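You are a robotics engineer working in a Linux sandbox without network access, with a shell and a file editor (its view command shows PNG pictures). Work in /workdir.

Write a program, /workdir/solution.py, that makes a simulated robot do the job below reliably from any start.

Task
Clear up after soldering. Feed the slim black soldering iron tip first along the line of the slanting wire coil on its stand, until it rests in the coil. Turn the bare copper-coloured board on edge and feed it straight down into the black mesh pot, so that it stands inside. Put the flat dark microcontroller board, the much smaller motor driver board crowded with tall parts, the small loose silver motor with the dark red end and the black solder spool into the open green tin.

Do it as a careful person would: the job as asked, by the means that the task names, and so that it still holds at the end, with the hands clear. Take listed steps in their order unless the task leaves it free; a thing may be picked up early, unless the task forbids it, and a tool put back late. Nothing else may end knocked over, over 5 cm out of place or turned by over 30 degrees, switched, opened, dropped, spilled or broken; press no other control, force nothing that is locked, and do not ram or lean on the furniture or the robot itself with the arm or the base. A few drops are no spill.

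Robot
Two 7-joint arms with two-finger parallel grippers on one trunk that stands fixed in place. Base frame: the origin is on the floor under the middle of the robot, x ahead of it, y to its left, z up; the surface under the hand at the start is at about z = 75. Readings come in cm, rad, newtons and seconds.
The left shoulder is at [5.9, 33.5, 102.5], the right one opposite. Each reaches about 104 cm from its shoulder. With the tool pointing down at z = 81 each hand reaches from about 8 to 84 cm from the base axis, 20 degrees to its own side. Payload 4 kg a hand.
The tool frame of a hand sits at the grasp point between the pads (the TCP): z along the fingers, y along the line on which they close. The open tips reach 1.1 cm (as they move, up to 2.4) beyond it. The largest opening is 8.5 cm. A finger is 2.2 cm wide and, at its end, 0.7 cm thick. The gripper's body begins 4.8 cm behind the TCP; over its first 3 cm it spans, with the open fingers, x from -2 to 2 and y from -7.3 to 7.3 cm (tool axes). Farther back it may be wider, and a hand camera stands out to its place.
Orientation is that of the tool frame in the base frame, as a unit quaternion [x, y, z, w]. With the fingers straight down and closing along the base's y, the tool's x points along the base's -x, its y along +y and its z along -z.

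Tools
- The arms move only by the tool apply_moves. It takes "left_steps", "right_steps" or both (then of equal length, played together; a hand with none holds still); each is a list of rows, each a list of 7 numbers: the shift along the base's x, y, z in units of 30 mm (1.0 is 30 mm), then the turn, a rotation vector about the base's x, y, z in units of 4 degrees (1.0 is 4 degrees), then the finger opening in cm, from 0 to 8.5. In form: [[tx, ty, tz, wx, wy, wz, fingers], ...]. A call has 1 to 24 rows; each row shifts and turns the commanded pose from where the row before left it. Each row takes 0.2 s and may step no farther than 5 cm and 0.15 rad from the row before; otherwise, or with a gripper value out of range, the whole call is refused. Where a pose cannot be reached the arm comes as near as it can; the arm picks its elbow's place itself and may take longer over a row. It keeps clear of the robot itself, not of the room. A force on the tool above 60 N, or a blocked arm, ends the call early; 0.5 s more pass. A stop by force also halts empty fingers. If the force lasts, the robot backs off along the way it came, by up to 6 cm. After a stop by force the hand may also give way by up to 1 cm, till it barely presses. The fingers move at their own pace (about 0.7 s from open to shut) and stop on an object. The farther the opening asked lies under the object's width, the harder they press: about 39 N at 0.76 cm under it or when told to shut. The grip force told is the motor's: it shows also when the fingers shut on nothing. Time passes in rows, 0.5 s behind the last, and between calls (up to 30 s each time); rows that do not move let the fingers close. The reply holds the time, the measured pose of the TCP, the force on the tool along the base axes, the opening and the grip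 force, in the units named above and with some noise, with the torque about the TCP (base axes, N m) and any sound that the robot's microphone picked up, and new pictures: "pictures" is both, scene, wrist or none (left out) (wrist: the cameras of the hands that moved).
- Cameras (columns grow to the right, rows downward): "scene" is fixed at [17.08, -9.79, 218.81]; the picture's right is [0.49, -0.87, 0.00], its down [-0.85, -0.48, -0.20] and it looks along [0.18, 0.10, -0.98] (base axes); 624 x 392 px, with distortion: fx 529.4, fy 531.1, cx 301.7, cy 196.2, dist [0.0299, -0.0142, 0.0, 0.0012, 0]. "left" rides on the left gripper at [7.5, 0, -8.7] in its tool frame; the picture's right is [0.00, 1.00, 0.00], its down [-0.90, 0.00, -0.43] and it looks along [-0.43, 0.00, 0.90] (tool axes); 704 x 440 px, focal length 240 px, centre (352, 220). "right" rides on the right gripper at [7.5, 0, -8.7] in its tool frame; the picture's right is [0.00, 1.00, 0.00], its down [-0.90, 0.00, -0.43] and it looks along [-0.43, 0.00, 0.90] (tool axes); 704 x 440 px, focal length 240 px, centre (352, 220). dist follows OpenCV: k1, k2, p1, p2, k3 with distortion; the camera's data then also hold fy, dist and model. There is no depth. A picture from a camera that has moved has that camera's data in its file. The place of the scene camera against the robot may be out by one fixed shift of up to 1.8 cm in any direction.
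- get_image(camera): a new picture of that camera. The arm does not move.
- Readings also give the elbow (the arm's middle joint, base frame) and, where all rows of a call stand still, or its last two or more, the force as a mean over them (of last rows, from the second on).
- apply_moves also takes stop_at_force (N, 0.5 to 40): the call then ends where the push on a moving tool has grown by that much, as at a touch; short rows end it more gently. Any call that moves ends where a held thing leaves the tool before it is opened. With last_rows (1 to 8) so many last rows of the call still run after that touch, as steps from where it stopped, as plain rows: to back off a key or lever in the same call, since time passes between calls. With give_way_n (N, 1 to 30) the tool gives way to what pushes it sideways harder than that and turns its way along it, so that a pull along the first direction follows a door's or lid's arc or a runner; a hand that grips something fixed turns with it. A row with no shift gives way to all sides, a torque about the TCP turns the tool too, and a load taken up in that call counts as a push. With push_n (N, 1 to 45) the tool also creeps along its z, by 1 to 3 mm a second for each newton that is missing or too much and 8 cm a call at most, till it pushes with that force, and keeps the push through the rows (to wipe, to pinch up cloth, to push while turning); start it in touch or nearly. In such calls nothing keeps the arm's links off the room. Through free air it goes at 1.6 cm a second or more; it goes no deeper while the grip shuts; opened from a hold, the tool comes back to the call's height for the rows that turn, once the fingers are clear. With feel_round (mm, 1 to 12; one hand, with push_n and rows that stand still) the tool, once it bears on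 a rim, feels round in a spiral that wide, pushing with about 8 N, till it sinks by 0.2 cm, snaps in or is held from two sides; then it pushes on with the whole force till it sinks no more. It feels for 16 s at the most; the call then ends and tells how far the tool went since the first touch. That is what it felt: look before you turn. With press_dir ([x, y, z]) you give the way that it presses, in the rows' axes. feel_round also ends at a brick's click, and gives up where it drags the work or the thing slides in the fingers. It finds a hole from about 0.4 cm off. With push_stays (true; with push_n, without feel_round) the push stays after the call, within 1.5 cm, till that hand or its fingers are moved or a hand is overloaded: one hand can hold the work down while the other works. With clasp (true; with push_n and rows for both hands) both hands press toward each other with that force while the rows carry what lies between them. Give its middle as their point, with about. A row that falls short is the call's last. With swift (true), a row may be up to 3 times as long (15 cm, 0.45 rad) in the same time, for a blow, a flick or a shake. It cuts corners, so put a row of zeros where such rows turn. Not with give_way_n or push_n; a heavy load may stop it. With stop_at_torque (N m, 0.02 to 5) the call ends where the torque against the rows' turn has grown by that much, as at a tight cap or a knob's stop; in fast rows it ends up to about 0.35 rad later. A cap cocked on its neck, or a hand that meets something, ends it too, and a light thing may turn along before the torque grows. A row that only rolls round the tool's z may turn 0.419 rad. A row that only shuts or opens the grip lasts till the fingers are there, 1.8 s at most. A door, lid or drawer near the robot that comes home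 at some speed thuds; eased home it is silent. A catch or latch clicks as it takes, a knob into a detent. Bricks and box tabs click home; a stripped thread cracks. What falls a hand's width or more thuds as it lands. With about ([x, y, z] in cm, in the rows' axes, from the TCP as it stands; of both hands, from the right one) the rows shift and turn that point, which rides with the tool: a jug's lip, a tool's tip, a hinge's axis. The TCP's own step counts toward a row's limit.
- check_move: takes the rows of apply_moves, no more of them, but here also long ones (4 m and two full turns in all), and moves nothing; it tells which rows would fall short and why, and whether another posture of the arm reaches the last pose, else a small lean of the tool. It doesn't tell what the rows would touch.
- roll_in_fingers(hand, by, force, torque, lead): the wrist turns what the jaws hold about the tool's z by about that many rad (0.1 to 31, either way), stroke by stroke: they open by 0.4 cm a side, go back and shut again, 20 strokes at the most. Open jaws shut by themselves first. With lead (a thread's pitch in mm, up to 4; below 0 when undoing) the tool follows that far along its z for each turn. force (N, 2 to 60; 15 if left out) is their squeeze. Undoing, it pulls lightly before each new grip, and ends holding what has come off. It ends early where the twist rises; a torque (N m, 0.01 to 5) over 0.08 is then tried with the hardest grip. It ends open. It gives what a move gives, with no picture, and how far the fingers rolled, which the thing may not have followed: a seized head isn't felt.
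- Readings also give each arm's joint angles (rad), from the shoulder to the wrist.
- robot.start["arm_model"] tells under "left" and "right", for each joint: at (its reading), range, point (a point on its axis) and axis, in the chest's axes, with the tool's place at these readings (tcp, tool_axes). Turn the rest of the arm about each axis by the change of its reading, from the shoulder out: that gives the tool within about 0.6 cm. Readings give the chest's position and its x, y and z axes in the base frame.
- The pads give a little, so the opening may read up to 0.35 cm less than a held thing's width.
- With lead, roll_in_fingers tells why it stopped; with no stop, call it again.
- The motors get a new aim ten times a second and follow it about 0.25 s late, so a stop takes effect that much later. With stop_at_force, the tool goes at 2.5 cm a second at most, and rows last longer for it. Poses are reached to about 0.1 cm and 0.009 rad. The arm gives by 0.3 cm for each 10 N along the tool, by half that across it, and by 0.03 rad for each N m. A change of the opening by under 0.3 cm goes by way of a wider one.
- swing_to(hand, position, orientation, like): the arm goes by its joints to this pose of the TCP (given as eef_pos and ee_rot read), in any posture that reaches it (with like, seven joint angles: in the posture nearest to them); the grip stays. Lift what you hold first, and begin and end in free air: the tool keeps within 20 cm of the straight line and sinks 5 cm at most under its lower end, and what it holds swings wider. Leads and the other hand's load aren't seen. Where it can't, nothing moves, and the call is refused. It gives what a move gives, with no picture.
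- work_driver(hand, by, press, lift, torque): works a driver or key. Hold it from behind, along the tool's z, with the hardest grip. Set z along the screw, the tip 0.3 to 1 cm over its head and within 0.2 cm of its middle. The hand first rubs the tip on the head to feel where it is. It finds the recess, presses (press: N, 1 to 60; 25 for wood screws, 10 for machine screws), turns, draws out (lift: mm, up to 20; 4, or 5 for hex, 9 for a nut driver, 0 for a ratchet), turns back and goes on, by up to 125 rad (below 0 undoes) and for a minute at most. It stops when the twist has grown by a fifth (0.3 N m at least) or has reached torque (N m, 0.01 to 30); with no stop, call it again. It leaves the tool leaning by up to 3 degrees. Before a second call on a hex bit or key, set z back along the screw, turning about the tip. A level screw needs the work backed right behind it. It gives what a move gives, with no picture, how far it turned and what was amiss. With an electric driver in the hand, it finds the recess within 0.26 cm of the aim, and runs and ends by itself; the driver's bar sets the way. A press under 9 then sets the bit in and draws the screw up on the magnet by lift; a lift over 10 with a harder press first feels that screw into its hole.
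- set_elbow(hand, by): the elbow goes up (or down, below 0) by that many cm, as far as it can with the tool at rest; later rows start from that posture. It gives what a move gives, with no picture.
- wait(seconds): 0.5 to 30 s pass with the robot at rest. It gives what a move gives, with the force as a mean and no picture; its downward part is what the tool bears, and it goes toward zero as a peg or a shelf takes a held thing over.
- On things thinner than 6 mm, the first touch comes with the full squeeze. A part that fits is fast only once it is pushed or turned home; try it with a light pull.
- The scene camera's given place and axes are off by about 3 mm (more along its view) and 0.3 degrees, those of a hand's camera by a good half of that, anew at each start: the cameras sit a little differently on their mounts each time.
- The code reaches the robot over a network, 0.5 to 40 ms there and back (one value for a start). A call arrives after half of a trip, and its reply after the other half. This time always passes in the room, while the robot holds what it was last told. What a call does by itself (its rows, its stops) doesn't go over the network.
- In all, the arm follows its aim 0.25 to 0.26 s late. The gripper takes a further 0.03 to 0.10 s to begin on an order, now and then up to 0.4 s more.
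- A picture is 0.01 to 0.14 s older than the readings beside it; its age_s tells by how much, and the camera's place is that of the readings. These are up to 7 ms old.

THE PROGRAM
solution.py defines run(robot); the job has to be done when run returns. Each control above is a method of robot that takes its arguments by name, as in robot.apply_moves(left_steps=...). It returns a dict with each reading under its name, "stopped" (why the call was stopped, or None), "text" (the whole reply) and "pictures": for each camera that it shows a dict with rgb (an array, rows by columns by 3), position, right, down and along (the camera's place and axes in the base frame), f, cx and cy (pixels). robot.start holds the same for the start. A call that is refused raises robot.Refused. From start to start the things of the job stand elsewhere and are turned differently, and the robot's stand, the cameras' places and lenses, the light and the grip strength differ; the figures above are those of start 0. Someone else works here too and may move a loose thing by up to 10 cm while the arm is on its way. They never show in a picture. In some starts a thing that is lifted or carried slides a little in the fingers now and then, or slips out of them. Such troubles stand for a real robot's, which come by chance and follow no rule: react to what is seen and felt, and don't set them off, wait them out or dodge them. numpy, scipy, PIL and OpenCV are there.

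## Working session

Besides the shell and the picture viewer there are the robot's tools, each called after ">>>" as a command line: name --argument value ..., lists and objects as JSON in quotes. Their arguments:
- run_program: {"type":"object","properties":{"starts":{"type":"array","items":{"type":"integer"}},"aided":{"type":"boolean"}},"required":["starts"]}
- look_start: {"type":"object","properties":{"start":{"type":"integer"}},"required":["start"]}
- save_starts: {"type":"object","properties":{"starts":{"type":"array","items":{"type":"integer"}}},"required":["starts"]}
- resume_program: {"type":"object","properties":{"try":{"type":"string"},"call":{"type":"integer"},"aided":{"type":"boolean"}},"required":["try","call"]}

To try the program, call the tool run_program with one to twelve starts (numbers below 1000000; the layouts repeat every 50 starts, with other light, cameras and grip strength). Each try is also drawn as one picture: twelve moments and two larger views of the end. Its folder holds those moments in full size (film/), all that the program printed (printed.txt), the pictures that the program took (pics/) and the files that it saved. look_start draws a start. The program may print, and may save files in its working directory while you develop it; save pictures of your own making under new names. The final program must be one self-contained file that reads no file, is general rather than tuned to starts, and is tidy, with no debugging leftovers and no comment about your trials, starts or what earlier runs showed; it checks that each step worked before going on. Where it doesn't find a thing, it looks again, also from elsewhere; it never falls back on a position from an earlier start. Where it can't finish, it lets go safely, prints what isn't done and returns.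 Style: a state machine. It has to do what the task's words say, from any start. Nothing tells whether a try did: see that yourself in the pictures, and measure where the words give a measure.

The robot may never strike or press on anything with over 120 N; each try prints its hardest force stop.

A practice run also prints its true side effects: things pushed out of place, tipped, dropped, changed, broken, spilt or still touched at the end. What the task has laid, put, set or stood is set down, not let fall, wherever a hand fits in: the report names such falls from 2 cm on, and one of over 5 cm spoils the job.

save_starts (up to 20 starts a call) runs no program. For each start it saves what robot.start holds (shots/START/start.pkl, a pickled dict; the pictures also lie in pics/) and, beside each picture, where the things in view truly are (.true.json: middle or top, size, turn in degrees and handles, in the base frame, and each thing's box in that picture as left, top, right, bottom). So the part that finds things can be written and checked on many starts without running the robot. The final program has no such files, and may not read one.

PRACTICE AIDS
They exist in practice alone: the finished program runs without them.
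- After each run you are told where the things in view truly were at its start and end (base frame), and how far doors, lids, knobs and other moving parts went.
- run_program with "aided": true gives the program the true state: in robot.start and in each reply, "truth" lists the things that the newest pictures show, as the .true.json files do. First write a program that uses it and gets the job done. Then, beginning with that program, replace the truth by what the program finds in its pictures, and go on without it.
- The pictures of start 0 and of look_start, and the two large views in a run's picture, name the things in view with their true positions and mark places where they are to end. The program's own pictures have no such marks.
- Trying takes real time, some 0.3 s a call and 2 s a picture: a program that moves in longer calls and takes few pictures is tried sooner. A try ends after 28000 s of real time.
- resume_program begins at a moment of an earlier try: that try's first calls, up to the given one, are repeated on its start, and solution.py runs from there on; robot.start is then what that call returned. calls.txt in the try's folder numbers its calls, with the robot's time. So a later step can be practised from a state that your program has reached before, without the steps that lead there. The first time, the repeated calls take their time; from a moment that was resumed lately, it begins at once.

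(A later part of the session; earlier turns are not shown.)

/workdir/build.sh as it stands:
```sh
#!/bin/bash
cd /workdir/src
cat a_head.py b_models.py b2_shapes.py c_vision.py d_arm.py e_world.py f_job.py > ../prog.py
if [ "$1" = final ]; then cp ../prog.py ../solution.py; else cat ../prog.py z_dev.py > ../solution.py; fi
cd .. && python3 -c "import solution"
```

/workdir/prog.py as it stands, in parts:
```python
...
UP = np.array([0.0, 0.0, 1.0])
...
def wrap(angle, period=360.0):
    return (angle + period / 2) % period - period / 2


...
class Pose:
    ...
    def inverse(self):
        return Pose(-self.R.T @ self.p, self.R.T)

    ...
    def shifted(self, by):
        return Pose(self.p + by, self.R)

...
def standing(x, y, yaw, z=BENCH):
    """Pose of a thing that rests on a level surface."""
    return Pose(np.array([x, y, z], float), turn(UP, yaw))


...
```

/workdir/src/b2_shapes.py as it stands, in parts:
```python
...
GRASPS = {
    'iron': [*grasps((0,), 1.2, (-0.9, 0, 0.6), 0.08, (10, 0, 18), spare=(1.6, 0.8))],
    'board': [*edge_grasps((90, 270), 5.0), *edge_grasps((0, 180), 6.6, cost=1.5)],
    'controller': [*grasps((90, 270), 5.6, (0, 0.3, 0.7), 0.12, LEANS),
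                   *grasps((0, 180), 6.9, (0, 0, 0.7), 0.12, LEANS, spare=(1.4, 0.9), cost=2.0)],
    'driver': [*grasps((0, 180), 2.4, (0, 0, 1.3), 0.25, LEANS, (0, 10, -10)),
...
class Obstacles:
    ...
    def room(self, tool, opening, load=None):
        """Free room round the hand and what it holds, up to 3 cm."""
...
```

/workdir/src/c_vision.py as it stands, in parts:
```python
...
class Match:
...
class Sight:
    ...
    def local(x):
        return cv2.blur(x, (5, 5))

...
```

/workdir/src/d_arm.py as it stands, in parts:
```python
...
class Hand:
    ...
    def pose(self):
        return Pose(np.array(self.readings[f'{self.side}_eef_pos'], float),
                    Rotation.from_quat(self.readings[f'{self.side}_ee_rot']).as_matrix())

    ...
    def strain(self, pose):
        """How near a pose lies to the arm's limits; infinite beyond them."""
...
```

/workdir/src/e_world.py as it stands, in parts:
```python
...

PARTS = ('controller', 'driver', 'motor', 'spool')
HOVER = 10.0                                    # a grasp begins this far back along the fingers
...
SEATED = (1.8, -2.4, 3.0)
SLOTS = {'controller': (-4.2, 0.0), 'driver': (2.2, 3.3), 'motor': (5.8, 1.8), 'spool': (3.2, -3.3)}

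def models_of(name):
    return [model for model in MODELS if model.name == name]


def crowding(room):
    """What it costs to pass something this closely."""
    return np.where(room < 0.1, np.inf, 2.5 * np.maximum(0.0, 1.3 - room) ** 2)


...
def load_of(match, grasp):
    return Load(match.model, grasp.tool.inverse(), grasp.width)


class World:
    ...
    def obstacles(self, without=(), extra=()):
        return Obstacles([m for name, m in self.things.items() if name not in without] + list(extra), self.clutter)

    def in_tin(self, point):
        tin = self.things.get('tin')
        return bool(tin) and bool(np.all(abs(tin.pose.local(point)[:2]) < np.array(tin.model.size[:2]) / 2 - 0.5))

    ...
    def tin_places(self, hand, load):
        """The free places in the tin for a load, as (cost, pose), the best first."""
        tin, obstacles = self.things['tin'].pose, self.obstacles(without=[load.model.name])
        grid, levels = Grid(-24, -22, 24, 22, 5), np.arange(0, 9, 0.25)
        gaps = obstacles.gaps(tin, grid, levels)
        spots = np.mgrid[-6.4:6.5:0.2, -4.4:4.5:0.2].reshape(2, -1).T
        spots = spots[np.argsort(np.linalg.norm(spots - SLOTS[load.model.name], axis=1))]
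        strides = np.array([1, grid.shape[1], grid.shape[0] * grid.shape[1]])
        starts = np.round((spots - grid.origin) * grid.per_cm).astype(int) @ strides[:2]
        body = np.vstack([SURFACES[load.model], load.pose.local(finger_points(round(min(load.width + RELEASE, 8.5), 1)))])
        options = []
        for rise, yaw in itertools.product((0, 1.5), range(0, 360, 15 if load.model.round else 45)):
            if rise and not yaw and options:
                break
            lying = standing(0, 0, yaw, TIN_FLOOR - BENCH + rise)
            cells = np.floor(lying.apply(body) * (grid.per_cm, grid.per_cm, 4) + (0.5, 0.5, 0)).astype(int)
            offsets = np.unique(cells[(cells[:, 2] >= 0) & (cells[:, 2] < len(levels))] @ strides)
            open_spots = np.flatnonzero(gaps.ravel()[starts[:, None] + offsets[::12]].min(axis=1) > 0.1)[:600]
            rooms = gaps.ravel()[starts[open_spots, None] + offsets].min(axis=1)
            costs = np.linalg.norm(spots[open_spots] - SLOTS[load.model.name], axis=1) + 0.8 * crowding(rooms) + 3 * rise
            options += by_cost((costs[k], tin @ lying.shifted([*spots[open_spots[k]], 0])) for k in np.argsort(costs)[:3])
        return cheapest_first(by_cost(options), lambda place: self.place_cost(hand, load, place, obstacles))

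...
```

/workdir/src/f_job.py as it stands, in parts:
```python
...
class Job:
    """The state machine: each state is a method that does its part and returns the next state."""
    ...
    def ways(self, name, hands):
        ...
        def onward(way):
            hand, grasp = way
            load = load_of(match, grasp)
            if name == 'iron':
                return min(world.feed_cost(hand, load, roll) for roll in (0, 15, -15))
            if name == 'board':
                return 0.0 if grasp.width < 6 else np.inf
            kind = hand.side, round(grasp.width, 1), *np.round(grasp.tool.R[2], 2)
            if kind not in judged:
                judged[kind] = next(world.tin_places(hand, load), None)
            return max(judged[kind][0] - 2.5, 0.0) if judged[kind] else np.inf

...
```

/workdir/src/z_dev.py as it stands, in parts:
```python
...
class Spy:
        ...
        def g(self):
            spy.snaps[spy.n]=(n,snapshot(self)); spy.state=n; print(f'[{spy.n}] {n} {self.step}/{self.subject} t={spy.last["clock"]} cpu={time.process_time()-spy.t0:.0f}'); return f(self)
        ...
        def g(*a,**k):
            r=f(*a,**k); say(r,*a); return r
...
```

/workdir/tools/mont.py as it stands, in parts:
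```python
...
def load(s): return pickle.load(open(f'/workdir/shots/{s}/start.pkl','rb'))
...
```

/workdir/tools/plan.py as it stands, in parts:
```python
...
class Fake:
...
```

```bash
cd /workdir; cat src/c_vision.py
```

```text
# ---------------------------------------------------------------- pictures

LAST_ROW = 336                                  # below this row a picture shows little but the gripper


class View:
    """A hand camera's picture, in log colours relative to the bench, with the camera's pose."""

    def __init__(self, picture, mount, bench_colour, opening, load=None):
        u, _, v = np.linalg.svd(np.column_stack([picture[k] for k in ('right', 'down', 'along')]))
        self.nominal = Pose(np.array(picture['position'], float), u @ v)
        self.tool = self.nominal @ CAMERA.inverse()
        self.K = np.array([[picture['f'], 0, picture['cx'] - 0.5], [0, picture['f'], picture['cy'] - 0.5], [0, 0, 1]])
        self.rgb = picture['rgb']
        self.correct(mount, bench_colour)
        self.past_fingers = np.zeros(self.rgb.shape[:2], np.float32)
        self.past_fingers[2:LAST_ROW, 2:-2] = 1
        for box, side in itertools.product(gripper_boxes(opening)[:6], (1, -1)):
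            self.hide(self.past_fingers, self.tool.apply(corners(box) * (1, side, 1)), 5)
        self.free = self.past_fingers.copy()    # pixels that neither the hand nor its load hides
        if load:
            self.hide(self.free, (self.tool @ load.pose).apply(corners(bounds(load.model))), 10)

    def correct(self, mount, bench_colour):
        self.pose = self.nominal @ mount
        self.image = np.log((self.rgb / bench_colour + 0.15) / 1.15).astype(np.float32)

    def hide(self, mask, points, margin):
        hull = cv2.convexHull(np.clip(self.project(points), -3000, 3000).astype(np.int32))
        cv2.fillConvexPoly(mask, hull, 0)
        cv2.polylines(mask, [hull], True, 0, 2 * margin)

    def project(self, points):
        q = self.pose.local(points) @ self.K.T
        return q[..., :2] / np.maximum(q[..., 2:], 1e-3)

    def rays(self, pixels, pose=None):
        return np.column_stack([pixels, np.ones(len(pixels))]) @ np.linalg.inv(self.K).T @ (pose or self.pose).R.T

    def hit(self, pixels, z, pose=None):
        """Where the rays through these pixels meet a level plane."""
        pose = pose or self.pose
        rays = self.rays(pixels, pose)
        return pose.p + rays * ((z - pose.p[2]) / rays[:, 2:])

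    def homography(self, z):
        """Maps (x, y, 1) on a level plane to pixels."""
        return self.K @ self.pose.R.T @ np.column_stack([[1, 0, 0], [0, 1, 0], z * UP - self.pose.p])

    def footprint(self, z):
        """Bounds of what the camera sees steeply enough of a level plane."""
        rays = self.rays(np.mgrid[0:705:16, 0:LAST_ROW + 1:12].reshape(2, -1).T)
        rays = rays[rays[:, 2] < -0.55 * np.linalg.norm(rays, axis=1)]
        spots = self.pose.p[:2] + rays[:, :2] * (z - self.pose.p[2]) / rays[:, 2:]
        return (*(spots.min(axis=0) - 2), *(spots.max(axis=0) + 2)) if len(spots) else (0, 0, 0, 0)

    def flatten(self, z, grid):
        """The picture laid on a level plane, and how far each cell of it is to be trusted."""
        to_pixels = self.homography(z) @ grid.matrix
        flags = cv2.WARP_INVERSE_MAP | cv2.INTER_LINEAR
        image = cv2.warpPerspective(self.image, to_pixels, grid.shape[::-1], flags=flags, borderMode=cv2.BORDER_REPLICATE)
        free = cv2.warpPerspective(self.free, to_pixels, grid.shape[::-1], flags=flags)
        dx, dy, dz = grid.xs[None, :] - self.pose.p[0], grid.ys[:, None] - self.pose.p[1], z - self.pose.p[2]
        ahead = dx * self.pose.R[0, 2] + dy * self.pose.R[1, 2] + dz * self.pose.R[2, 2] > 0
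        steep = -dz / np.sqrt(dx ** 2 + dy ** 2 + dz ** 2)
        return image, (free * ahead * ramp(steep, 0.62, 0.95)).astype(np.float32)


class Grid:
    """Cells on a level plane; columns run along x, rows along y."""

    def __init__(self, x0, y0, x1, y1, per_cm):
        self.origin, self.per_cm = np.array([x0, y0], float), per_cm
        self.xs = x0 + np.arange(round((x1 - x0) * per_cm)) / per_cm
        self.ys = y0 + np.arange(round((y1 - y0) * per_cm)) / per_cm
        self.shape = len(self.ys), len(self.xs)
        self.matrix = np.array([[1 / per_cm, 0, x0], [0, 1 / per_cm, y0], [0, 0, 1]])

    def crop(self, bounds):
        """The part of the grid within these bounds, and its cells."""
        (i0, i1), (j0, j1) = np.searchsorted(self.xs, bounds[::2]), np.searchsorted(self.ys, bounds[1::2])
        corners = self.origin + np.array([[i0, j0], [i1, j1]]) / self.per_cm
        return Grid(*corners.ravel(), self.per_cm), np.s_[j0:j1, i0:i1]

    def sample(self, image, points):
        cells = ((np.asarray(points)[:, :2] - self.origin) * self.per_cm).T[::-1]
        return ndimage.map_coordinates(image, cells, order=1, mode='nearest')


def bench_colour(views):
    """The usual colour of the bench in pictures that look down on it."""
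    pixels = np.mgrid[8:700:8, 8:230:8].reshape(2, -1).T
    samples = []
    for view in views:
        x, y = view.hit(pixels, BENCH).T[:2]
        u, v = pixels[(x > 48) & (x < 72) & (abs(y) < 45)].T
        samples.append(view.rgb[v, u])
    return np.maximum(np.median(np.vstack(samples), axis=0), 5)


CUES = ('edge', 'edge45', 'busy', 'green', 'copper', 'blue', 'red', 'brass', 'white', 'dark', 'coloured')


def cue_maps(image, trust, per_cm):
    """How much each cell of a flattened picture looks like each of the things' materials."""
    def top_hat(x, width):
        side = int(width * per_cm) | 1
        return cv2.morphologyEx(x, cv2.MORPH_TOPHAT, np.ones((side, side), np.uint8))

    light = cv2.transform(image, np.full((1, 3), 1 / 3))
    soft = cv2.GaussianBlur(image, (0, 0), 0.06 * per_cm)
    a, b = soft[..., 0] - soft[..., 1], soft[..., 2] - soft[..., 1]
    smooth = cv2.GaussianBlur(light, (0, 0), 0.05 * per_cm + 0.2)
    gx, gy = (cv2.Scharr(smooth, cv2.CV_32F, *d) for d in ((1, 0), (0, 1)))
    energy = gx * gx + gy * gy
    quiet = max(np.median(energy[trust > 0][::3]), 1e-6)
    edge = energy + 8 * quiet
    chroma = cv2.magnitude(a, b)
    return {
        'edge': (gx * gx - gy * gy) / edge,
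        'edge45': 2 * gx * gy / edge,
        'busy': ramp(np.sqrt(energy) * per_cm / 32, 0.4, 1.6),
        'green': ramp(-a, 0.06, 0.14) * ramp(-b, 0.12, 0.25),
        'copper': ramp(a, 0.08, 0.18) * ramp(-b, 0.2, 0.32) * ramp(light, 0.45, 0.8),
        'blue': ramp(b - a, 0.06, 0.18) * ramp(b, -0.1, -0.02),
        'red': ramp(a, 0.08, 0.3) * ramp(a + b, 0.0, 0.15),
        'brass': ramp(top_hat(a - b, 2.4), 0.12, 0.45) * ramp(a - b, 0.1, 0.35),
        'white': ramp(top_hat(light, 3.4), 0.3, 0.8) * ramp(light, 0.2, 0.6) * ramp(chroma, 0.3, 0.18),
        'dark': ramp(light, 0.75, 0.3),
        'coloured': ramp(chroma, 0.15, 0.3)}


@dataclass(frozen=True)
class Match:
    model: Model
    pose: Pose
    score: float
    seen: float = 1.0                           # the share of the thing that was in view

    @property
    def sure(self):
        return self.score >= self.model.sure


def combine(marks, values):
    """Weighted geometric mean over the expected marks, lowered by those that should be absent."""
    norm = sum(m.weight for m in marks if not m.absent)
    logs = [m.weight * np.log(np.clip(1 - v if m.absent else v + 0.02, 0.02, 1)) for m, v in zip(marks, values)]
    return np.exp(sum(logs) / norm)


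def climb(score, start, step):
    """The nearest peak of a function of a few variables."""
    simplex = np.vstack([start, start + step * np.eye(len(start))])
    best = minimize(lambda v: -score(v), start, method='Nelder-Mead',
                    options=dict(initial_simplex=simplex, xatol=0.004, fatol=1e-4))
    return best.x, -best.fun


class Evidence:
    """Cues from several views, fused on level planes, and the search for things in them."""

    def __init__(self, views, area, per_cm):
        self.views, self.grid, self.planes = views, Grid(*area, per_cm), {}

    def plane(self, z):
        z = round(z, 2)
        if z not in self.planes:
            total = np.full(self.grid.shape, 0.03, np.float32)
            sums = {cue: np.zeros_like(total) for cue in CUES}
            for view in self.views:
                part, cells = self.grid.crop(view.footprint(z))
                if min(part.shape) < 8:
                    continue
                image, trust = view.flatten(z, part)
                if not trust.any():
                    continue
                total[cells] += trust
                for cue, value in cue_maps(image, trust, self.grid.per_cm).items():
                    sums[cue][cells] += value * trust
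            self.planes[z] = {cue: value / total for cue, value in sums.items()} | {'seen': 1 - 0.03 / total}
        return self.planes[z]

    @staticmethod
    def terms(mark, yaw):
        """A mark turned by yaw: its points and, for each cue map, the points' weights."""
        c, s = heading(yaw)[:2]
        points = mark.points @ [[c, s], [-s, c]]
        share = np.full(len(points), 1 / len(points))
        if mark.normals is None:
            return points, {mark.cue: share}
        double = 2 * (mark.normals + np.radians(yaw))
        return points, {'edge': share * np.cos(double), 'edge45': share * np.sin(double)}

    def values(self, model, x, y, yaw, floor):
        """For each mark: its cue's mean where it is in view, and how much of it is."""
        values, shares = [], []
        for mark in model.marks:
            points, weights = self.terms(mark, yaw)
            plane, points = self.plane(floor + mark.z), points + (x, y)
            shares.append(self.grid.sample(plane['seen'], points).mean())
            values.append(sum(self.grid.sample(plane[c], points) @ w for c, w in weights.items()) / max(shares[-1], 0.2))
        return values, shares

    def polish(self, model, x, y, yaw, floor, thorough=False):
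        """The best match near this pose; a thorough search also tries the poses round it and the thing turned about."""
        lever = np.radians(model.radius)
        start = np.array([x, y, yaw * lever])

        def score(v):
            values = self.values(model, v[0], v[1], v[2] / lever, floor)[0]
            return combine(model.marks, values) * (1 - 0.01 * np.sum((v - start)[:2] ** 2))

        starts = [start]
        for about in np.arange(0, model.period, 180) if thorough else ():
            nearby = start + (0, 0, about * lever) + 0.35 * (np.array(list(np.ndindex(3, 3, 3))) - 1)
            starts += sorted(nearby, key=score)[-2:]
        (x, y, turned), top = max((climb(score, v, 0.15) for v in starts), key=lambda peak: peak[1])
        seen = np.mean(self.values(model, x, y, turned / lever, floor)[1])
        return Match(model, standing(x, y, turned / lever, floor), float(top), float(seen))

    def search(self, model, floor=BENCH, count=1, allowed=None):
        """The best matches of a model, the best first."""
        skip = max(1, round(self.grid.per_cm / 4))
        per_cm = self.grid.per_cm / skip
        xs, ys = np.meshgrid(self.grid.xs[::skip], self.grid.ys[::skip])
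        pad = int(model.radius * per_cm) + 2
        coarse = {(cue, mark.z): np.pad(cv2.GaussianBlur(image, (0, 0), 0.4 * skip)[::skip, ::skip], pad)
                  for mark in model.marks for cue, image in self.plane(floor + mark.z).items() if cue.startswith(mark.cue)}
        steps = max(1, int(np.radians(model.period) * model.radius / 0.6))
        best = best_yaw = 0
        for yaw in np.arange(steps) * model.period / steps:
            values = []
            for mark in model.marks:
                points, weights = self.terms(mark, yaw)
                chosen = np.unique(np.linspace(0, len(points) - 1, 31 if steps > 1 else 97).astype(int))
                cells = np.round(points[chosen] * per_cm).astype(int) + pad
                value = np.zeros(xs.shape, np.float32)
                for cue, weight in weights.items():
                    for (i, j), w in zip(cells, weight[chosen] * len(points) / len(chosen)):
                        cv2.scaleAdd(coarse[cue, mark.z][j:j + xs.shape[0], i:i + xs.shape[1]], w, value, value)
                values.append(value)
            score = combine(model.marks, values)
            best_yaw, best = np.where(score > best, yaw, best_yaw), np.maximum(score, best)
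        if allowed is not None:
            best = best * allowed(xs, ys)
        matches = []
        for _ in range(count + 1):
            peak = np.unravel_index(best.argmax(), best.shape)
            if best[peak] > 0:
                matches.append(self.polish(model, xs[peak], ys[peak], best_yaw[peak], floor))
            best = best * (np.hypot(xs - xs[peak], ys - ys[peak]) > max(2.5, 0.7 * model.radius))
        return sorted(matches, key=lambda m: -m.score * min(1, m.seen / 0.8))[:count]


class Sight:
    """Cues in one picture, for a thing that doesn't lie level."""

    def __init__(self, view, point):
        self.view = view
        per_cm = view.K[0, 0] / view.pose.local(point)[2]
        self.cues = cue_maps(view.image, view.past_fingers, per_cm) | {'seen': view.past_fingers}

    def values(self, marks, pose):
        values = []
        for mark in marks:
            points = np.column_stack([mark.points, np.full(len(mark.points), mark.z)])
            pixels = self.view.project(pose.apply(points))

            def at(cue):
                return ndimage.map_coordinates(self.cues[cue], pixels.T[::-1], order=1)

            value = at(mark.cue)
            if mark.normals is not None:
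                along = np.column_stack([-np.sin(mark.normals), np.cos(mark.normals), 0 * mark.normals])
                du, dv = (self.view.project(pose.apply(points + 0.05 * along)) - pixels).T
                double = 2 * np.arctan2(du, -dv)
                value = value * np.cos(double) + at('edge45') * np.sin(double)
            seen = at('seen')
            values.append(value @ seen / max(seen.sum(), 0.2 * len(seen)))
        return values

    def score(self, marks, pose):
        return float(combine(marks, self.values(marks, pose)))

    def facing(self, pose):
        """The pose of the iron or its coil, rolled about its line until the marks face the camera."""
        middle = pose.apply(SHOULDER * UP)
        y = unit(np.cross(self.view.pose.p - middle, pose.R[:, 0]))
        R = np.column_stack([pose.R[:, 0], y, np.cross(pose.R[:, 0], y)])
        return Pose(middle - R @ (SHOULDER * UP), R)

    def shift(self, marks, pose):
        """The level shift from this pose at which the marks show best, and how well they do."""
        def score(v):
            return self.score(marks, pose.shifted([*v, 0])) * ramp(np.hypot(*v), 1.8, 1.2)

        best, top = climb(score, np.array(max(itertools.product(np.linspace(-0.8, 0.8, 9), repeat=2), key=score)), 0.1)
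        return np.array([*best, 0]), top


def stereo_points(views, top=104.0):
    """Points on whatever rises from the bench, where neighbouring views agree on its height."""
    shrink = np.array([[0.5, 0, -0.25], [0, 0.5, -0.25], [0, 0, 1]])
    small = [cv2.resize(v.image.mean(axis=2)[:236], None, fx=0.5, fy=0.5, interpolation=cv2.INTER_AREA) for v in views]
    size = small[0].shape[::-1]

    def local(x):
        return cv2.blur(x, (5, 5))

    points = []
    for view, image in zip(views, small):
        near = np.argsort([np.linalg.norm(v.pose.p - view.pose.p) for v in views])[1:6]
        eye = view.pose.p[2]
        heights = eye - 1 / np.linspace(1 / (eye - BENCH + 3), 1 / (eye - top), 150)
        mean = local(image)
        spread = np.sqrt(np.maximum(local(image * image) - mean * mean, 0))
        volume = []
        for z in heights:
            likeness = []
            for k in near:
                to_other = shrink @ views[k].homography(z) @ np.linalg.inv(shrink @ view.homography(z))
                other = cv2.warpPerspective(small[k], to_other, size, flags=cv2.WARP_INVERSE_MAP | cv2.INTER_LINEAR, borderValue=9)
                other_mean = local(other)
                power = spread * spread + local(other * other) - other_mean * other_mean
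                match = 2 * (local(image * other) - mean * other_mean) / (power + 0.002)
                likeness.append(match - np.minimum(abs(mean - other_mean) * 1.5, 2))
            first = second = np.full(image.shape, -1, np.float32)
            for x in likeness:
                first, second = np.maximum(first, x), np.maximum(second, np.minimum(first, x))
            volume.append((first + second) / 2)
        volume = np.array(volume)
        level = volume.argmax(axis=0)
        rival = np.where(abs(np.arange(len(heights))[:, None, None] - level) > 4, volume, -1).max(axis=0)
        best = volume.max(axis=0)
        rows, cols = np.nonzero((spread > 0.05) & (best > 0.7) & (best - rival > 0.12) & (heights[level] > BENCH + 1.7))
        points.append(view.hit(np.column_stack([cols, rows]) * 2 + 0.5, heights[level[rows, cols]][:, None]))
    trees = [cKDTree(p) for p in points]
    cloud = np.vstack(points)
    witnesses = sum(np.isfinite(tree.query(cloud, distance_upper_bound=0.7)[0]) for tree in trees)
    return np.unique(np.round(cloud[witnesses >= 2] / 0.7), axis=0) * 0.7


def calibrate(views, centre):
    """How a camera sits on its mount, from the bench's grain seen by it from several sides."""
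    per_cm, half, slack = 14, 20, 11
    grid = Grid(centre[0] - 22, centre[1] - 22, centre[0] + 22, centre[1] + 22, per_cm)
    flats = []
    for view in views:
        image, trust = view.flatten(BENCH, grid)
        light = image.mean(axis=2)
        inside = cv2.erode((trust > 0.3).astype(np.uint8), np.ones((2 * (half + slack) + 1,) * 2, np.uint8), borderValue=0)
        flats.append((cv2.GaussianBlur(light, (0, 0), 1.4) - cv2.GaussianBlur(light, (0, 0), 7), inside))
    pairs = []
    for i, j in itertools.combinations(range(len(views)), 2):
        found = []
        for row, col in np.argwhere((flats[i][1] & flats[j][1])[::half, ::half]) * half:
            wide = half + slack
            piece = flats[i][0][row - half:row + half + 1, col - half:col + half + 1]
            fit = cv2.matchTemplate(flats[j][0][row - wide:row + wide + 1, col - wide:col + wide + 1], piece, cv2.TM_CCOEFF_NORMED)
            _, top, _, (u, v) = cv2.minMaxLoc(fit)
            if piece.std() < 0.06 and top > 0.7 and 0 < min(u, v) and max(u, v) < 2 * slack:
                du, dv = ((a - b) / (2 * (a + b - 2 * top)) for a, b in (fit[v, [u - 1, u + 1]], fit[[v - 1, v + 1], u]))
                here = np.array([grid.xs[col], grid.ys[row], BENCH])
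                there = here + np.array([u + du - slack, v + dv - slack, 0]) / per_cm
                found.append((views[i].project(here), views[j].project(there)))
        if found:
            pairs.append((views[i], views[j], np.array(found)))

    def mount(d):
        return Pose(d[:3], Rotation.from_rotvec(d[3:]).as_matrix())

    def misfit(d):
        gaps = [a.hit(px[:, 0], BENCH, a.nominal @ mount(d)) - b.hit(px[:, 1], BENCH, b.nominal @ mount(d)) for a, b, px in pairs]
        return np.concatenate([g[:, :2].ravel() for g in gaps] + [d[:3] * 0.2, d[3:] * 10])

    fit = least_squares(misfit, np.zeros(6), loss='soft_l1', f_scale=0.03)
    return mount(fit.x), sum(len(px) for _, _, px in pairs)
```

```bash
cd /workdir; cat tools/plan.py tools/show.sh tools/snap.py tools/res.py tools/pp.py tools/ed.py; ls tools runs | head -100; df -h . | tail -1
```

```text
# offline dry run of the planner on true layouts
from tools.eye import *
from tools.lay2 import layout
class Fake:
    class Refused(Exception): pass
    start={'left_eef_pos':[40,42,106],'right_eef_pos':[40,-42,106],'left_ee_rot':[1,0,0,0],'right_ee_rot':[1,0,0,0],'left_grip_width':3,'right_grip_width':3,'left_joint angles':[0]*7,'right_joint angles':[0]*7}
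    def check_move(s,**k): return {}
def put(h,p): h.readings[h.side+'_eef_pos']=p.p; h.readings[h.side+'_ee_rot']=Rotation.from_matrix(p.R).as_quat()
def desc(h,g,m):
    t=m.pose@g.tool; return f'{h.side[0]}{h.azimuth(t):.0f} p{np.degrees(np.arcsin(t.R[2,0])):.0f} r{np.degrees(np.arcsin(t.R[2,1])):.0f}'+(f' w{g.width}' if g.cost>=1.5 else '')
def clutter():
    c,_=pickle.load(open('runs/026_start4/clutter.pkl','rb')); c=c[cKDTree(c).query_ball_point(c,3.0,return_length=True)>20]
    m=models_of('propeller')[0]; return np.vstack([c,standing(63.9,58.5,28.5).apply(SURFACES[m])])
def dry(s,seed=0):
    T=layout(s); J=Job(Fake()); W=J.world; t0=time.time(); rng=np.random.default_rng(seed)
    if 'pen pot' not in T and 'pen pot_top' in T: T['pen pot']=dict(centre=T['pen pot_top']['top'],yaw=0)
    if any(v not in T for v in TR.values()): return print(s,'incomplete')
    for n in TR: W.things[n]=Match(models_of(n)[0],standing(*tpose(T,n)),1)
    dx,dy=W.things['iron'].pose.p[:2]-(38.8,-8.8)
    W.clutter=clutter()+(dx,dy,0)
    among=cv2.convexHull(np.array([m.pose.p[:2] for m in W.things.values()],np.float32))
    W.free_spots=np.array([q for q in itertools.product(np.arange(36.0,60+dx,2),np.arange(-30.0,45,2)) if cv2.pointPolygonTest(among,q,True)>1.0])
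    o=f'{s}: '
    for _ in range(20):
        try: st=J.choose().__name__
        except Trouble as e: o+=f'TROUBLE {J.step} {e}; '; J.setbacks[J.step]+=1; continue
        n=J.subject
        if st=='review': break
        if st=='choose': continue
        m=W.things[n]
        if st=='move_aside':
            J.set_aside.add(n); w=next(J.aside_ways(n,J.hands),None)
            if not w: o+=f'NOASIDE {n}; '; continue
            pl=next(J.handy_places(w[0],load_of(m,w[1]),m.pose.p)); W.things[n]=Match(m.model,pl,1); o+=f'ASIDE {n} {desc(*w,m)} {np.linalg.norm(pl.p-m.pose.p):.0f}cm; '; continue
        c,(h,g)=next(J.ways(n,[J.hand])); J.done.add(n)
        if c>1.5 or n in PARTS and abs(g.tool.R[2,2])<0.95: o+=f'{n[:3]} {c:.1f} {desc(h,g,m)}'
        else: o+=n[:1]
        if n=='iron': W.things[n]=W.seated_iron()
        elif n=='board': del W.things[n]
        else:
            pc,pl=next(W.tin_places(h,load_of(m,g))); W.things[n]=Match(m.model,pl.shifted([*rng.normal(0,0.15,2),0]),1)
            if pc>2.5 or pl.p[2]>76: o+=' @%.1f,%.1f,%.1f c%.1f'%(*W.things['tin'].pose.local(pl.p),pc)
        o+='; '
    print(o,f'{time.time()-t0:.0f}s',flush=True)
if __name__=='__main__':
    for s in sys.argv[1:]: dry(int(s))
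#!/bin/bash
# condensed log: drops repeated check lines
awk '/check (left|right) hand would/{c++; if(c<=1) print substr($0,1,150); next} {if(c>1) print "      (+" c-1 " checks)"; c=0; print substr($0,1,170)}' runs/$1/printed.txt | sed -e 's/stopped in row [0-9]* ([a-z]* hand): the force on the tool changed */STOP /'
from tools.eye import *
import solution as S
from tools.plan import Fake,put,desc
def snap(run,call):
    sn=pickle.load(open(f'runs/{run}/snaps.pkl','rb')); k=max(c for c in sn if c<=call); j=S.Job(Fake()); S.restore(j,sn[k][1]); return j
def topview(j,extra=None):
    im=np.full((900,700,3),30,np.uint8); px=lambda p:(int(350-p[1]*5),int(900-(p[0]-20)*5*2)) 
    px=lambda p:(int(350-p[1]*5.4),int(500-(p[0]-20)*5.4))
    im=im[:500]
    c=j.world.clutter
    for p in c[np.argsort(c[:,2])]: cv2.circle(im,px(p),1,[int(v) for v in cv2.applyColorMap(np.uint8([[np.clip((p[2]-75)*10,0,255)]]),cv2.COLORMAP_JET)[0,0]],-1)
    for m in j.world.things.values():
        for p in m.pose.apply(S.SURFACES[m.model]): cv2.circle(im,px(p),0,(255,255,255),-1)
    for p in j.world.free_spots: cv2.circle(im,px(p),0,(0,160,0),-1)
    return im
if __name__=='__main__':
    ims=[topview(snap(*[a.split(':')[0],int(a.split(':')[1])])) for a in sys.argv[1:]]
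    cv2.imwrite('v/top.png',mont(ims,2))
# python3 -m tools.res RUN CALL [STATE] [EXTRA.py]: build solution.py for resuming
import sys,pickle,os,glob,subprocess,numpy as np
run,call=sys.argv[1],int(sys.argv[2]); state=sys.argv[3] if len(sys.argv)>3 and sys.argv[3]!='-' else None
if os.path.exists(run+'/snaps.pkl'):
    n,s=pickle.load(open(run+'/snaps.pkl','rb'))[call]; state=state or n
else:
    L=[e for f in sorted(glob.glob(run+'/log*.pkl')) for e in pickle.load(open(f,'rb'))]
    e=[x for x in L if x['n']>call][0]; cl,sp=pickle.load(open(run+'/clutter.pkl','rb')); hands={}
    for side in('left','right'):
        x=[x for x in L if x['cam']==side][-1]; ld=e['load'] if e['cam']==side else None
        hands[side]=dict(mount=x['mount'],colour=x['colour'],load=ld,aim=max(0,ld[3]-1.2) if ld else 3.0)
    s=dict(things=e['things'],clutter=cl,spots=sp,done=set(),step=e['subject'],subject=e['subject'],hand=e['cam'],hands=hands)
s['clutter']=s['clutter'].astype(np.float16)
subprocess.run('./build.sh',check=True)
with open('solution.py','a') as f:
    f.write(f'\nRESUME=({call},{state!r},{pickle.dumps(s)!r})\n')
    for x in sys.argv[4:]: f.write(open(x).read())
print('resume',run,call,state)
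# python3 -m tools.pp RUN:n RUN:n ... : pictures of the log, by call number
import sys,glob,pickle,cv2,numpy as np
from tools.mont import mont,save
def entry(run,n):
    for f in sorted(glob.glob(f'/workdir/runs/{run}/log*.pkl')):
        L=pickle.load(open(f,'rb'))
        if L and L[-1]['n']>=n:
            s=[x for x in L if x['n']>=n][0]; s['pic']['rgb']=cv2.imdecode(s['pic']['png'],1); return s
if __name__=='__main__':
    ims=[]
    for a in sys.argv[1:]:
        r,ns=a.split(':')
        for n in ns.split(','):
            s=entry(r,int(n)); im=(np.clip(s['pic']['rgb']/255.,0,1)**0.6*255).astype(np.uint8)[:,:,::-1].copy(); cv2.putText(im,f"{r} {s['n']} {s['tag']}",(4,14),0,0.5,(0,255,255)); ims.append(im)
    while len(ims)%2: ims.append(ims[0]*0)
    cv2.imwrite('/workdir/v/pp.png',np.vstack([np.hstack(ims[i:i+2]) for i in range(0,len(ims),2)]))

def sub(path, old, new):
    path='/workdir/src/'+path
    s=open(path).read(); assert s.count(old)==1, (path, old[:60], s.count(old)); open(path,'w').write(s.replace(old,new))
def between(path, a, b, new):
    path='/workdir/src/'+path
    s=open(path).read(); assert s.count(a)==1,(path,a,s.count(a)); i=s.index(a); j=s.index(b,i+1) if b else len(s); open(path,'w').write(s[:i]+new+s[j:])
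runs:
003_start0
004_start0
005_start0
006_start0
007_start0
008_start15
009_start15
010_start15
011_start13
012_start15
013_start14
013_start2
013_start21
013_start28
013_start33
013_start9
014_start2
014_start21
014_start33
014_start9
015_start0
015_start2
016_start2
017_start2
018_start2
019_start2
020_start2
021_start2
022_start2
023_start2
024_start2
025_start2
026_start1
026_start3
026_start4
026_start5

tools:
ba.py
c1.py
c2.py
dat.py
e1.py
e2.py
e3.py
ed.py
eye.py
g1.py
g2.py
g3.py
g4.py
g5.py
geo.py
lay.py
lay2.py
mont.py
p1.py
p2.py
p3.py
p4.py
plan.py
pp.py
res.py
show.sh
snap.py
sv.py
sv2.py
t1.py
t2.py
/dev/vda        252G  3.1G   79G   4% /
```

```bash
cd /workdir; cat > /tmp/e.py <<'EOF'
from tools.ed import *
sub('e_world.py',"PARTS = ('controller', 'driver', 'motor', 'spool')","PARTS = ('controller', 'spool', 'driver', 'motor')          # what goes into the tin, the largest first")
sub('e_world.py',"SLOTS = {'controller': (-4.2, 0.0), 'driver': (2.2, 3.3), 'motor': (5.8, 1.8), 'spool': (3.2, -3.3)}",
 "SLOTS = {'controller': (-5.5, 1.5), 'spool': (3.2, -3.6), 'driver': (2.6, 3.6), 'motor': (5.8, 1.8)}        # in the tin's frame")
sub('e_world.py',"""        spots = spots[np.argsort(np.linalg.norm(spots - SLOTS[load.model.name], axis=1))]
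""","""        detours = 0.5 * np.linalg.norm(spots - SLOTS[load.model.name], axis=1)
        for name in PARTS[:PARTS.index(load.model.name)]:
            if name not in self.things or not self.in_tin(self.things[name].pose.p):
                detours += np.maximum(5 - np.linalg.norm(spots - SLOTS[name], axis=1), 0)
        spots, detours = spots[np.argsort(detours)], np.sort(detours)
""")
sub('e_world.py',"costs = np.linalg.norm(spots[open_spots] - SLOTS[load.model.name], axis=1) + 0.8 * crowding(rooms) + 3 * rise","costs = detours[open_spots] + 0.4 * crowding(rooms) + 2 * rise")
sub('f_job.py',"max(judged[kind][0] - 2.5, 0.0)","max(judged[kind][0] - 2.0, 0.0)")
sub('../tools/plan.py',"if pc>2.5 or pl.p[2]>76","if pc>3.0 or pl.p[2]>76")
EOF
PYTHONPATH=. python3 /tmp/e.py && ./build.sh && (python3 -m tools.plan $(seq 0 19) > /tmp/p1.txt 2>&1 & python3 -m tools.plan $(seq 20 39) > /tmp/p2.txt 2>&1; wait); cat /tmp/p1.txt /tmp/p2.txt
```

```text
0: i; b; c; s; dri 3.2 l-94 p12 r0 w4.4; mot 4.5 l-69 p0 r-10 @1.8,-3.8,0.4 c4.5;  8s
1: i; boa 1.5 l-121 p20 r0; c; s; dri 2.5 l-97 p0 r0 w4.4; mot 2.8 l30 p12 r0 @2.6,-4.0,0.4 c4.4;  6s
2: i; b; c; spo 2.2 l-77 p-34 r0 w4.4; d; m;  3s
3: i; ASIDE board r61 p20 r0 3cm; b; c; s; dri 2.2 l13 p0 r0 w4.4; mot 2.5 l14 p0 r0 @3.8,-3.8,0.4 c4.5;  7s
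4: i; b; c; s; dri 2.8 l26 p0 r0 w4.4; mot 5.2 l23 p-12 r10 @-3.0,4.4,0.4 c6.1;  8s
5: iro 3.4 l0 p10 r0; boa 2.2 l-88 p20 r0; c; s; dri 2.5 l61 p-12 r0 w4.4; mot 2.5 l-26 p0 r0 @3.8,-3.8,0.4 c4.5;  10s
6: i; b; c; s; dri 2.0 l-115 p0 r0 w4.4; mot 3.3 l22 p12 r-10 @4.4,-4.2,0.4 c4.1;  9s
7: i; b; con 3.3 l-13 p12 r0 w6.9; s; dri 2.4 l2 p12 r10 w2.4; mot 2.6 l-23 p-12 r-10 @6.4,-2.6,0.4 c3.3;  5s
8: i; b; c; s; dri 2.5 l-84 p12 r0 w4.4; ASIDE motor l-70 p0 r-20 w2.4 6cm; mot 3.5 l-1 p-12 r-10 @1.6,-4.2,0.4 c4.4;  16s
9: i; ASIDE board r-60 p-20 r0 8cm; b; c; s; d; m;  2s
10: ASIDE controller l-96 p0 r0 w6.9 11cm; i; b; c; s; d; mot 2.9 l-32 p0 r-10 @2.8,-3.8,0.4 c4.2;  6s
11: i; ASIDE board r27 p20 r0 25cm; b; c; s; dri 3.3 r119 p24 r0; m;  5s
12: i; b; c; s; dri 2.5 l-110 p12 r0 w4.4; mot 5.1 l76 p-24 r18 w2.4 @3.8,-4.4,0.4 c4.5;  13s
13: i; b; c; s; mot 3.1 l137 p-12 r0 @2.4,-4.2,0.4 c4.2; ASIDE driver l16 p0 r0 15cm; dri 2.5 l-90 p12 r0 w4.4;  19s
14: i; ASIDE board r58 p20 r0 5cm; b; c; s; dri 2.5 l-49 p12 r0 w4.4; mot 4.7 l164 p-12 r10 @4.4,-4.2,0.4 c3.8;  11s
15: iro 2.5 l0 p10 r0; b; c; s; dri 2.5 l-47 p12 r0 w4.4; mot 3.7 l39 p12 r10 @1.8,-4.0,0.4 c4.6;  8s
16: i; b; c; s; dri 2.0 l-95 p0 r0 w4.4; mot 2.1 l-37 p0 r0 @3.6,-4.0,0.4 c4.1;  6s
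17: i; ASIDE board r45 p20 r0 11cm; b; c; s; mot 2.2 l13 p0 r0 @3.6,-4.0,0.4 c4.1; ASIDE driver l-71 p0 r0 1cm; dri 2.7 l-90 p12 r0 w4.4;  15s
18: i; ASIDE board r38 p20 r0 5cm; b; c; s; dri 2.5 l24 p12 r0 w4.4; mot 2.1 l2 p0 r0 @3.6,-4.0,0.4 c4.1;  7s
19: iro 1.7 l0 p0 r0; ASIDE board r63 p20 r0 26cm; b; c; s; dri 4.4 r47 p12 r0 w4.4 @2.6,4.4,0.4 c3.4; mot 2.1 l-69 p0 r0 @3.6,-4.0,0.4 c4.1;  10s
20: iro 1.6 l0 p0 r0; ASIDE board r-55 p20 r0 w6.6 15cm; b; c; s; d; m;  2s
21: iro 2.9 l0 p0 r0; b; c; s; d; mot 3.4 l-96 p-12 r10;  4s
22: i; b; con 2.6 r63 p34 r0; spo 1.5 l111 p-24 r0; d; mot 5.2 l30 p0 r-10 @-5.4,1.8,0.4 c5.9;  6s
23: i; b; c; s; dri 2.5 l23 p12 r0 w4.4; mot 3.5 l-13 p-12 r20 w2.4 @4.4,-4.2,0.4 c3.9;  6s
24: i; ASIDE board r-42 p-20 r0 12cm; b; c; s; dri 5.6 l28 p24 r0 w4.4 @2.6,4.2,1.9 c4.0; mot 2.3 l2 p0 r0 @3.6,-4.0,0.4 c4.3;  9s
25: i; ASIDE board r35 p-20 r0 4cm; b; c; s; dri 2.5 l-3 p12 r0 w4.4; mot 2.1 l22 p0 r0 @3.6,-4.0,0.4 c4.1;  5s
26: i; b; c; s; dri 3.6 l10 p12 r0 w4.4; mot 2.5 l20 p0 r0 @3.8,-3.8,0.4 c4.5;  9s
27: i; b; c; s; dri 3.8 l7 p12 r0 w4.4; mot 2.7 l-3 p12 r0 @2.4,-4.2,0.4 c4.2;  7s
28: i; b; con 2.5 l8 p0 r0; s; dri 2.0 l-74 p0 r0 w4.4; mot 2.5 l-16 p0 r0 @3.8,-3.8,0.4 c4.5;  10s
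29: i; ASIDE board r37 p20 r0 1cm; b; c; s; d; m;  2s
30: i; b; con 3.2 l-90 p-12 r0 w6.9; spo 1.4 l-27 p34 r0; dri 1.7 l-89 p0 r-10 @5.6,3.0,0.4 c3.1; mot 3.6 l46 p0 r0 @-3.2,-3.4,0.4 c5.6;  10s
31 incomplete
32: i; ASIDE board r-93 p-20 r0 w6.6 6cm; b; c; s; d; m;  2s
33: i; ASIDE board r-103 p-20 r0 8cm; b; c; s; dri 3.1 l-57 p-12 r0 w4.4; mot 2.7 l-106 p12 r0 @2.4,-4.2,0.4 c4.2;  12s
34: i; ASIDE board r41 p-20 r0 12cm; b; c; spo 1.4 l-82 p-24 r0; d; mot 1.8 l-39 p0 r0 @6.2,2.0,1.9 c3.8;  6s
35: i; b; c; s; dri 2.9 l-110 p12 r0 w4.4; mot 3.5 l-15 p-12 r-10 @1.6,-4.2,0.4 c4.5;  6s
36: i; ASIDE board r83 p-20 r0 9cm; b; c; s; d; m;  2s
37: iro 2.9 l0 p10 r0; ASIDE board r66 p-20 r0 4cm; b; c; s; ASIDE driver l-60 p0 r-10 7cm; TROUBLE driver no grasp has room; mot 6.7 l1 p34 r16 w2.4 @6.2,2.4,1.9 c6.1; ASIDE driver l-90 p0 r-10 0cm; TROUBLE driver no grasp has room; ASIDE driver l-90 p0 r-10 0cm; TROUBLE driver no grasp has room; ASIDE driver l-90 p0 r-10 0cm; TROUBLE driver no grasp has room; ASIDE driver l-90 p0 r-10 0cm; TROUBLE driver no grasp has room; ASIDE driver l-90 p0 r-10 0cm; TROUBLE driver no grasp has room; ASIDE driver l-90 p0 r-10 0cm; TROUBLE driver no grasp has room;  61s
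38: i; b; c; s; dri 1.8 l-99 p24 r-9 w2.4; m;  2s
39: i; b; c; s; d; m;  2s
```

```bash
cd /workdir; cat > /tmp/t.py <<'EOF'
import tools.plan as P
from tools.plan import *
src=open('tools/plan.py').read().replace("if pc>3.0 or pl.p[2]>76: o+=' @%.1f,%.1f,%.1f c%.1f'%(*W.things['tin'].pose.local(pl.p),pc)","o+=' @%.1f,%.1f,%.1f c%.1f y%.0f'%(*W.things['tin'].pose.local(pl.p),pc,wrap((W.things['tin'].pose.inverse()@pl@g.tool).yaw+90,180))").replace("if __name__=='__main__':","if 1:")
exec(src)
EOF
PYTHONPATH=. python3 /tmp/t.py 0 1 2 4 9
```

```text
Traceback (most recent call last):
  File "/tmp/t.py", line 1, in <module>
    import tools.plan as P
  File "/workdir/tools/plan.py", line 2, in <module>
    from tools.eye import *
  File "/workdir/tools/eye.py", line 2, in <module>
    from tools.dat import *
  File "/workdir/tools/dat.py", line 1, in <module>
    import pickle,cv2,numpy as np,glob
ModuleNotFoundError: No module named 'cv2'
```

```bash
cd /workdir; echo $PYTHONPATH; cp /tmp/t.py tools/tmp.py; python3 -m tools.tmp 0 1 2 4 9
```

```text
0: i; b; c @-4.4,0.0,0.4 c2.0 y-90; s @3.2,-0.0,0.4 c1.9 y-90; dri 3.2 l-94 p12 r0 w4.4 @2.6,4.4,0.4 c1.5 y0; mot 4.5 l-69 p0 r-10 @1.8,-3.8,0.4 c4.5 y0;  9s
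1: i; boa 1.5 l-121 p20 r0; c @-4.4,0.0,0.4 c2.0 y-90; s @3.2,0.0,0.4 c1.9 y-90; dri 2.5 l-97 p0 r0 w4.4 @2.6,4.0,0.4 c1.8 y-0; mot 2.8 l30 p12 r0 @2.6,-4.0,0.4 c4.4 y-0;  7s
2: i; b; c @-4.4,0.0,0.4 c2.0 y-90; spo 2.2 l-77 p-34 r0 w4.4 @3.6,-2.8,0.4 c0.6 y30; d @2.8,3.0,0.4 c0.6 y-0; m @5.8,3.0,0.4 c2.1 y-90;  3s
4: i; b; c @-4.4,-0.0,0.4 c2.0 y-90; s @3.2,-0.0,0.4 c1.9 y-90; dri 2.8 l26 p0 r0 w4.4 @2.6,4.0,0.4 c1.8 y-0; mot 5.2 l23 p-12 r10 @-3.0,4.4,0.4 c6.1 y-0;  7s
9: i; ASIDE board r-60 p-20 r0 8cm; b; c @-4.4,0.0,0.4 c2.0 y-90; s @2.8,-3.6,0.4 c1.2 y15; d @2.8,3.0,0.4 c0.6 y0; m @5.8,1.6,0.4 c1.5 y-90;  1s
```

```bash
cd /workdir; cat > tools/tmp2.py <<'EOF'
from tools.plan import *
J=Job(Fake()); W=J.world
for ty in (0,40,90):
  W.things={'tin':Match(models_of('tin')[0],standing(50,20,ty),1)}
  tin=W.things['tin'].pose
  W.things['controller']=Match(models_of('controller')[0],tin@standing(-4.4,0,90,0.4),1)
  m=Match(models_of('spool')[0],standing(0,0,0),1); g=GRASPS['spool'][0]; L=load_of(m,g); ob=W.obstacles()
  for c,p in itertools.islice(W.tin_places(J.left,L),0,14,2):
    t=p@L.pose.inverse(); print(ty,round(c,2),tin.local(p.p).round(1),round(wrap((tin.inverse()@t).yaw+90,180)),round(J.left.strain(t),2),[round(ob.room(t.shifted(h*UP),5.0,L),2) for h in (0,2,4,6)])
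EOF
python3 -m tools.tmp2
```

```text
0 2.11 [3.  0.  0.4] -60 0.0 [0.81, 1.84, 2.46, 3.0]
0 2.12 [3.2 0.  0.4] -60 0.0 [0.79, 2.0, 2.27, 3.0]
0 2.12 [2.8 0.  0.4] -60 0.0 [0.8, 1.67, 2.53, 3.0]
0 2.36 [3.  0.  0.4] -75 0.0 [0.8, 1.86, 2.42, 3.0]
0 2.36 [3.  0.  0.4] 75 0.0 [0.8, 1.86, 2.42, 3.0]
0 2.36 [3.2 0.  0.4] -75 0.0 [0.78, 2.01, 2.42, 3.0]
0 2.46 [ 2.8 -0.8  0.4] -45 0.0 [0.33, 1.4, 2.07, 3.0]
40 2.11 [ 3.  -0.   0.4] -60 0.0 [0.81, 1.84, 2.46, 3.0]
40 2.12 [ 3.2 -0.   0.4] 60 0.0 [0.79, 2.0, 2.27, 3.0]
40 2.12 [ 2.8 -0.   0.4] -60 0.0 [0.8, 1.67, 2.53, 3.0]
40 2.31 [ 3.  -0.   0.4] -60 0.1 [0.81, 1.84, 2.46, 3.0]
40 2.32 [ 3.2 -0.   0.4] -60 0.1 [0.79, 2.0, 2.27, 3.0]
40 2.36 [3.4 0.  0.4] -75 0.0 [0.8, 2.01, 2.42, 2.96]
40 2.36 [3.4 0.  0.4] 75 0.0 [0.8, 2.01, 2.42, 2.96]
90 1.94 [3.2 0.  0.4] -90 0.0 [0.83, 2.05, 2.57, 3.0]
90 1.95 [3.4 0.  0.4] -90 0.0 [0.83, 2.12, 2.57, 2.96]
90 2.11 [3.  0.  0.4] 60 0.0 [0.81, 1.84, 2.46, 3.0]
90 2.12 [3.2 0.  0.4] 60 0.0 [0.79, 2.0, 2.27, 3.0]
90 2.12 [2.8 0.  0.4] 60 0.0 [0.8, 1.67, 2.53, 3.0]
90 2.36 [3.4 0.  0.4] -75 0.0 [0.8, 2.01, 2.42, 2.96]
90 2.36 [3.4 0.  0.4] 75 0.0 [0.8, 2.01, 2.42, 2.96]
```

```bash
cd /workdir; cat > /tmp/e.py <<'EOF'
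from tools.ed import *
sub('e_world.py',"SLOTS = {'controller': (-5.5, 1.5), 'spool': (3.2, -3.6), 'driver': (2.6, 3.6), 'motor': (5.8, 1.8)}",
 "SLOTS = {'controller': (-5.0, 1.0), 'spool': (5.8, 0.0), 'driver': (1.6, 3.4), 'motor': (1.4, -3.2)}")
sub('e_world.py',"detours = 0.5 * np.linalg.norm","detours = 0.7 * np.linalg.norm")
EOF
python3 /tmp/e.py && ./build.sh && (python3 -m tools.plan $(seq 0 19) > /tmp/p1.txt 2>&1 & python3 -m tools.plan $(seq 20 39) > /tmp/p2.txt 2>&1; wait); cat /tmp/p1.txt /tmp/p2.txt | cut -c1-330
```

```text
0: i; b; c; s; d; mot 1.3 l-69 p0 r-20;  3s
1: i; boa 1.5 l-121 p20 r0; c; s; dri 2.5 l-97 p0 r0 w4.4; m;  3s
2: i; b; c; spo 2.4 l-77 p-34 r0 w4.4; dri 3.4 l-12 p0 r0 @2.4,-3.4,0.4 c5.4; mot 2.6 l71 p12 r0 @-1.8,-4.4,0.4 c3.9;  13s
3: i; ASIDE board r61 p20 r0 3cm; b; c; s; d; m;  1s
4: i; b; c; s; d; m;  2s
5: iro 3.4 l0 p10 r0; boa 2.2 l-88 p20 r0; c; s; d; m;  1s
6: i; b; c; s; d; m;  2s
7: i; b; con 3.4 l-13 p12 r0 w6.9; s; m; dri 4.7 l-0 p34 r8 w2.4 @1.6,3.4,1.9 c4.0;  11s
8: i; b; c; s; d; mot 3.9 l-70 p0 r-20 w2.4;  3s
9: i; ASIDE board r-60 p-20 r0 8cm; b; c; s; d; m;  2s
10: ASIDE controller l-96 p0 r0 w6.9 11cm; i; b; c; s; d; m;  3s
11: i; ASIDE board r27 p20 r0 25cm; b; c; s; dri 5.6 r119 p24 r0 @0.8,3.4,1.9 c5.0; m;  7s
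12: i; b; c; s; d; mot 2.6 l68 p24 r18 w2.4;  2s
13: i; b; c; s; d; m;  2s
14: i; ASIDE board r58 p20 r0 5cm; b; c; s; d; mot 1.3 l-17 p0 r-20;  2s
15: iro 2.5 l0 p10 r0; b; c; s; d; m;  2s
16: i; b; c; s; d; m;  2s
17: i; ASIDE board r45 p20 r0 11cm; b; c; s; d; m;  2s
18: i; ASIDE board r38 p20 r0 5cm; b; c; s; d; m;  2s
19: iro 1.7 l0 p0 r0; ASIDE board r63 p20 r0 26cm; b; c; s; dri 1.6 l-45 p24 r9 w2.4; m;  3s
20: iro 1.6 l0 p0 r0; ASIDE board r-55 p20 r0 w6.6 15cm; b; c; s; d; m;  3s
21: iro 2.9 l0 p0 r0; b; c; s; d; mot 1.4 l83 p34 r0;  2s
22: i; b; con 3.0 l-117 p-24 r0; spo 1.4 l81 p34 r0; d; m;  4s
23: i; b; c; s; dri 1.6 l-67 p0 r-10; mot 1.2 l-15 p0 r20;  3s
24: i; ASIDE board r-42 p-20 r0 12cm; b; c; s; dri 2.7 l-62 p0 r-10; m;  4s
25: i; ASIDE board r35 p-20 r0 4cm; b; c; s; dri 2.5 l-3 p12 r0 w4.4; m;  3s
26: i; b; c; s; d; m;  2s
27: i; b; c; s; dri 2.8 l-83 p0 r-10; m;  3s
28: i; b; con 2.5 l8 p0 r0; s; d; m;  2s
29: i; ASIDE board r37 p20 r0 1cm; b; c; s; d; m;  2s
30: i; b; con 3.4 l-90 p-12 r0 w6.9; spo 1.4 l-27 p34 r0; d; m;  4s
31 incomplete
32: i; ASIDE board r-93 p-20 r0 w6.6 6cm; b; c; s; d; m;  2s
33: i; ASIDE board r-103 p-20 r0 8cm; b; c; s; d; m;  2s
34: i; ASIDE board r41 p-20 r0 12cm; b; c; spo 1.4 l-82 p-24 r0; d; m;  3s
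35: i; b; c; s; dri 2.5 r-22 p24 r9 w2.4; m;  2s
36: i; ASIDE board r83 p-20 r0 9cm; b; c; s; d; m;  1s
37: iro 2.9 l0 p10 r0; ASIDE board r66 p-20 r0 4cm; b; c; s; d; mot 2.6 l1 p34 r16 w2.4;  2s
38: i; b; c; s; dri 2.5 l-11 p12 r0 w4.4; m;  3s
39: i; b; c; s; d; m;  2s
```

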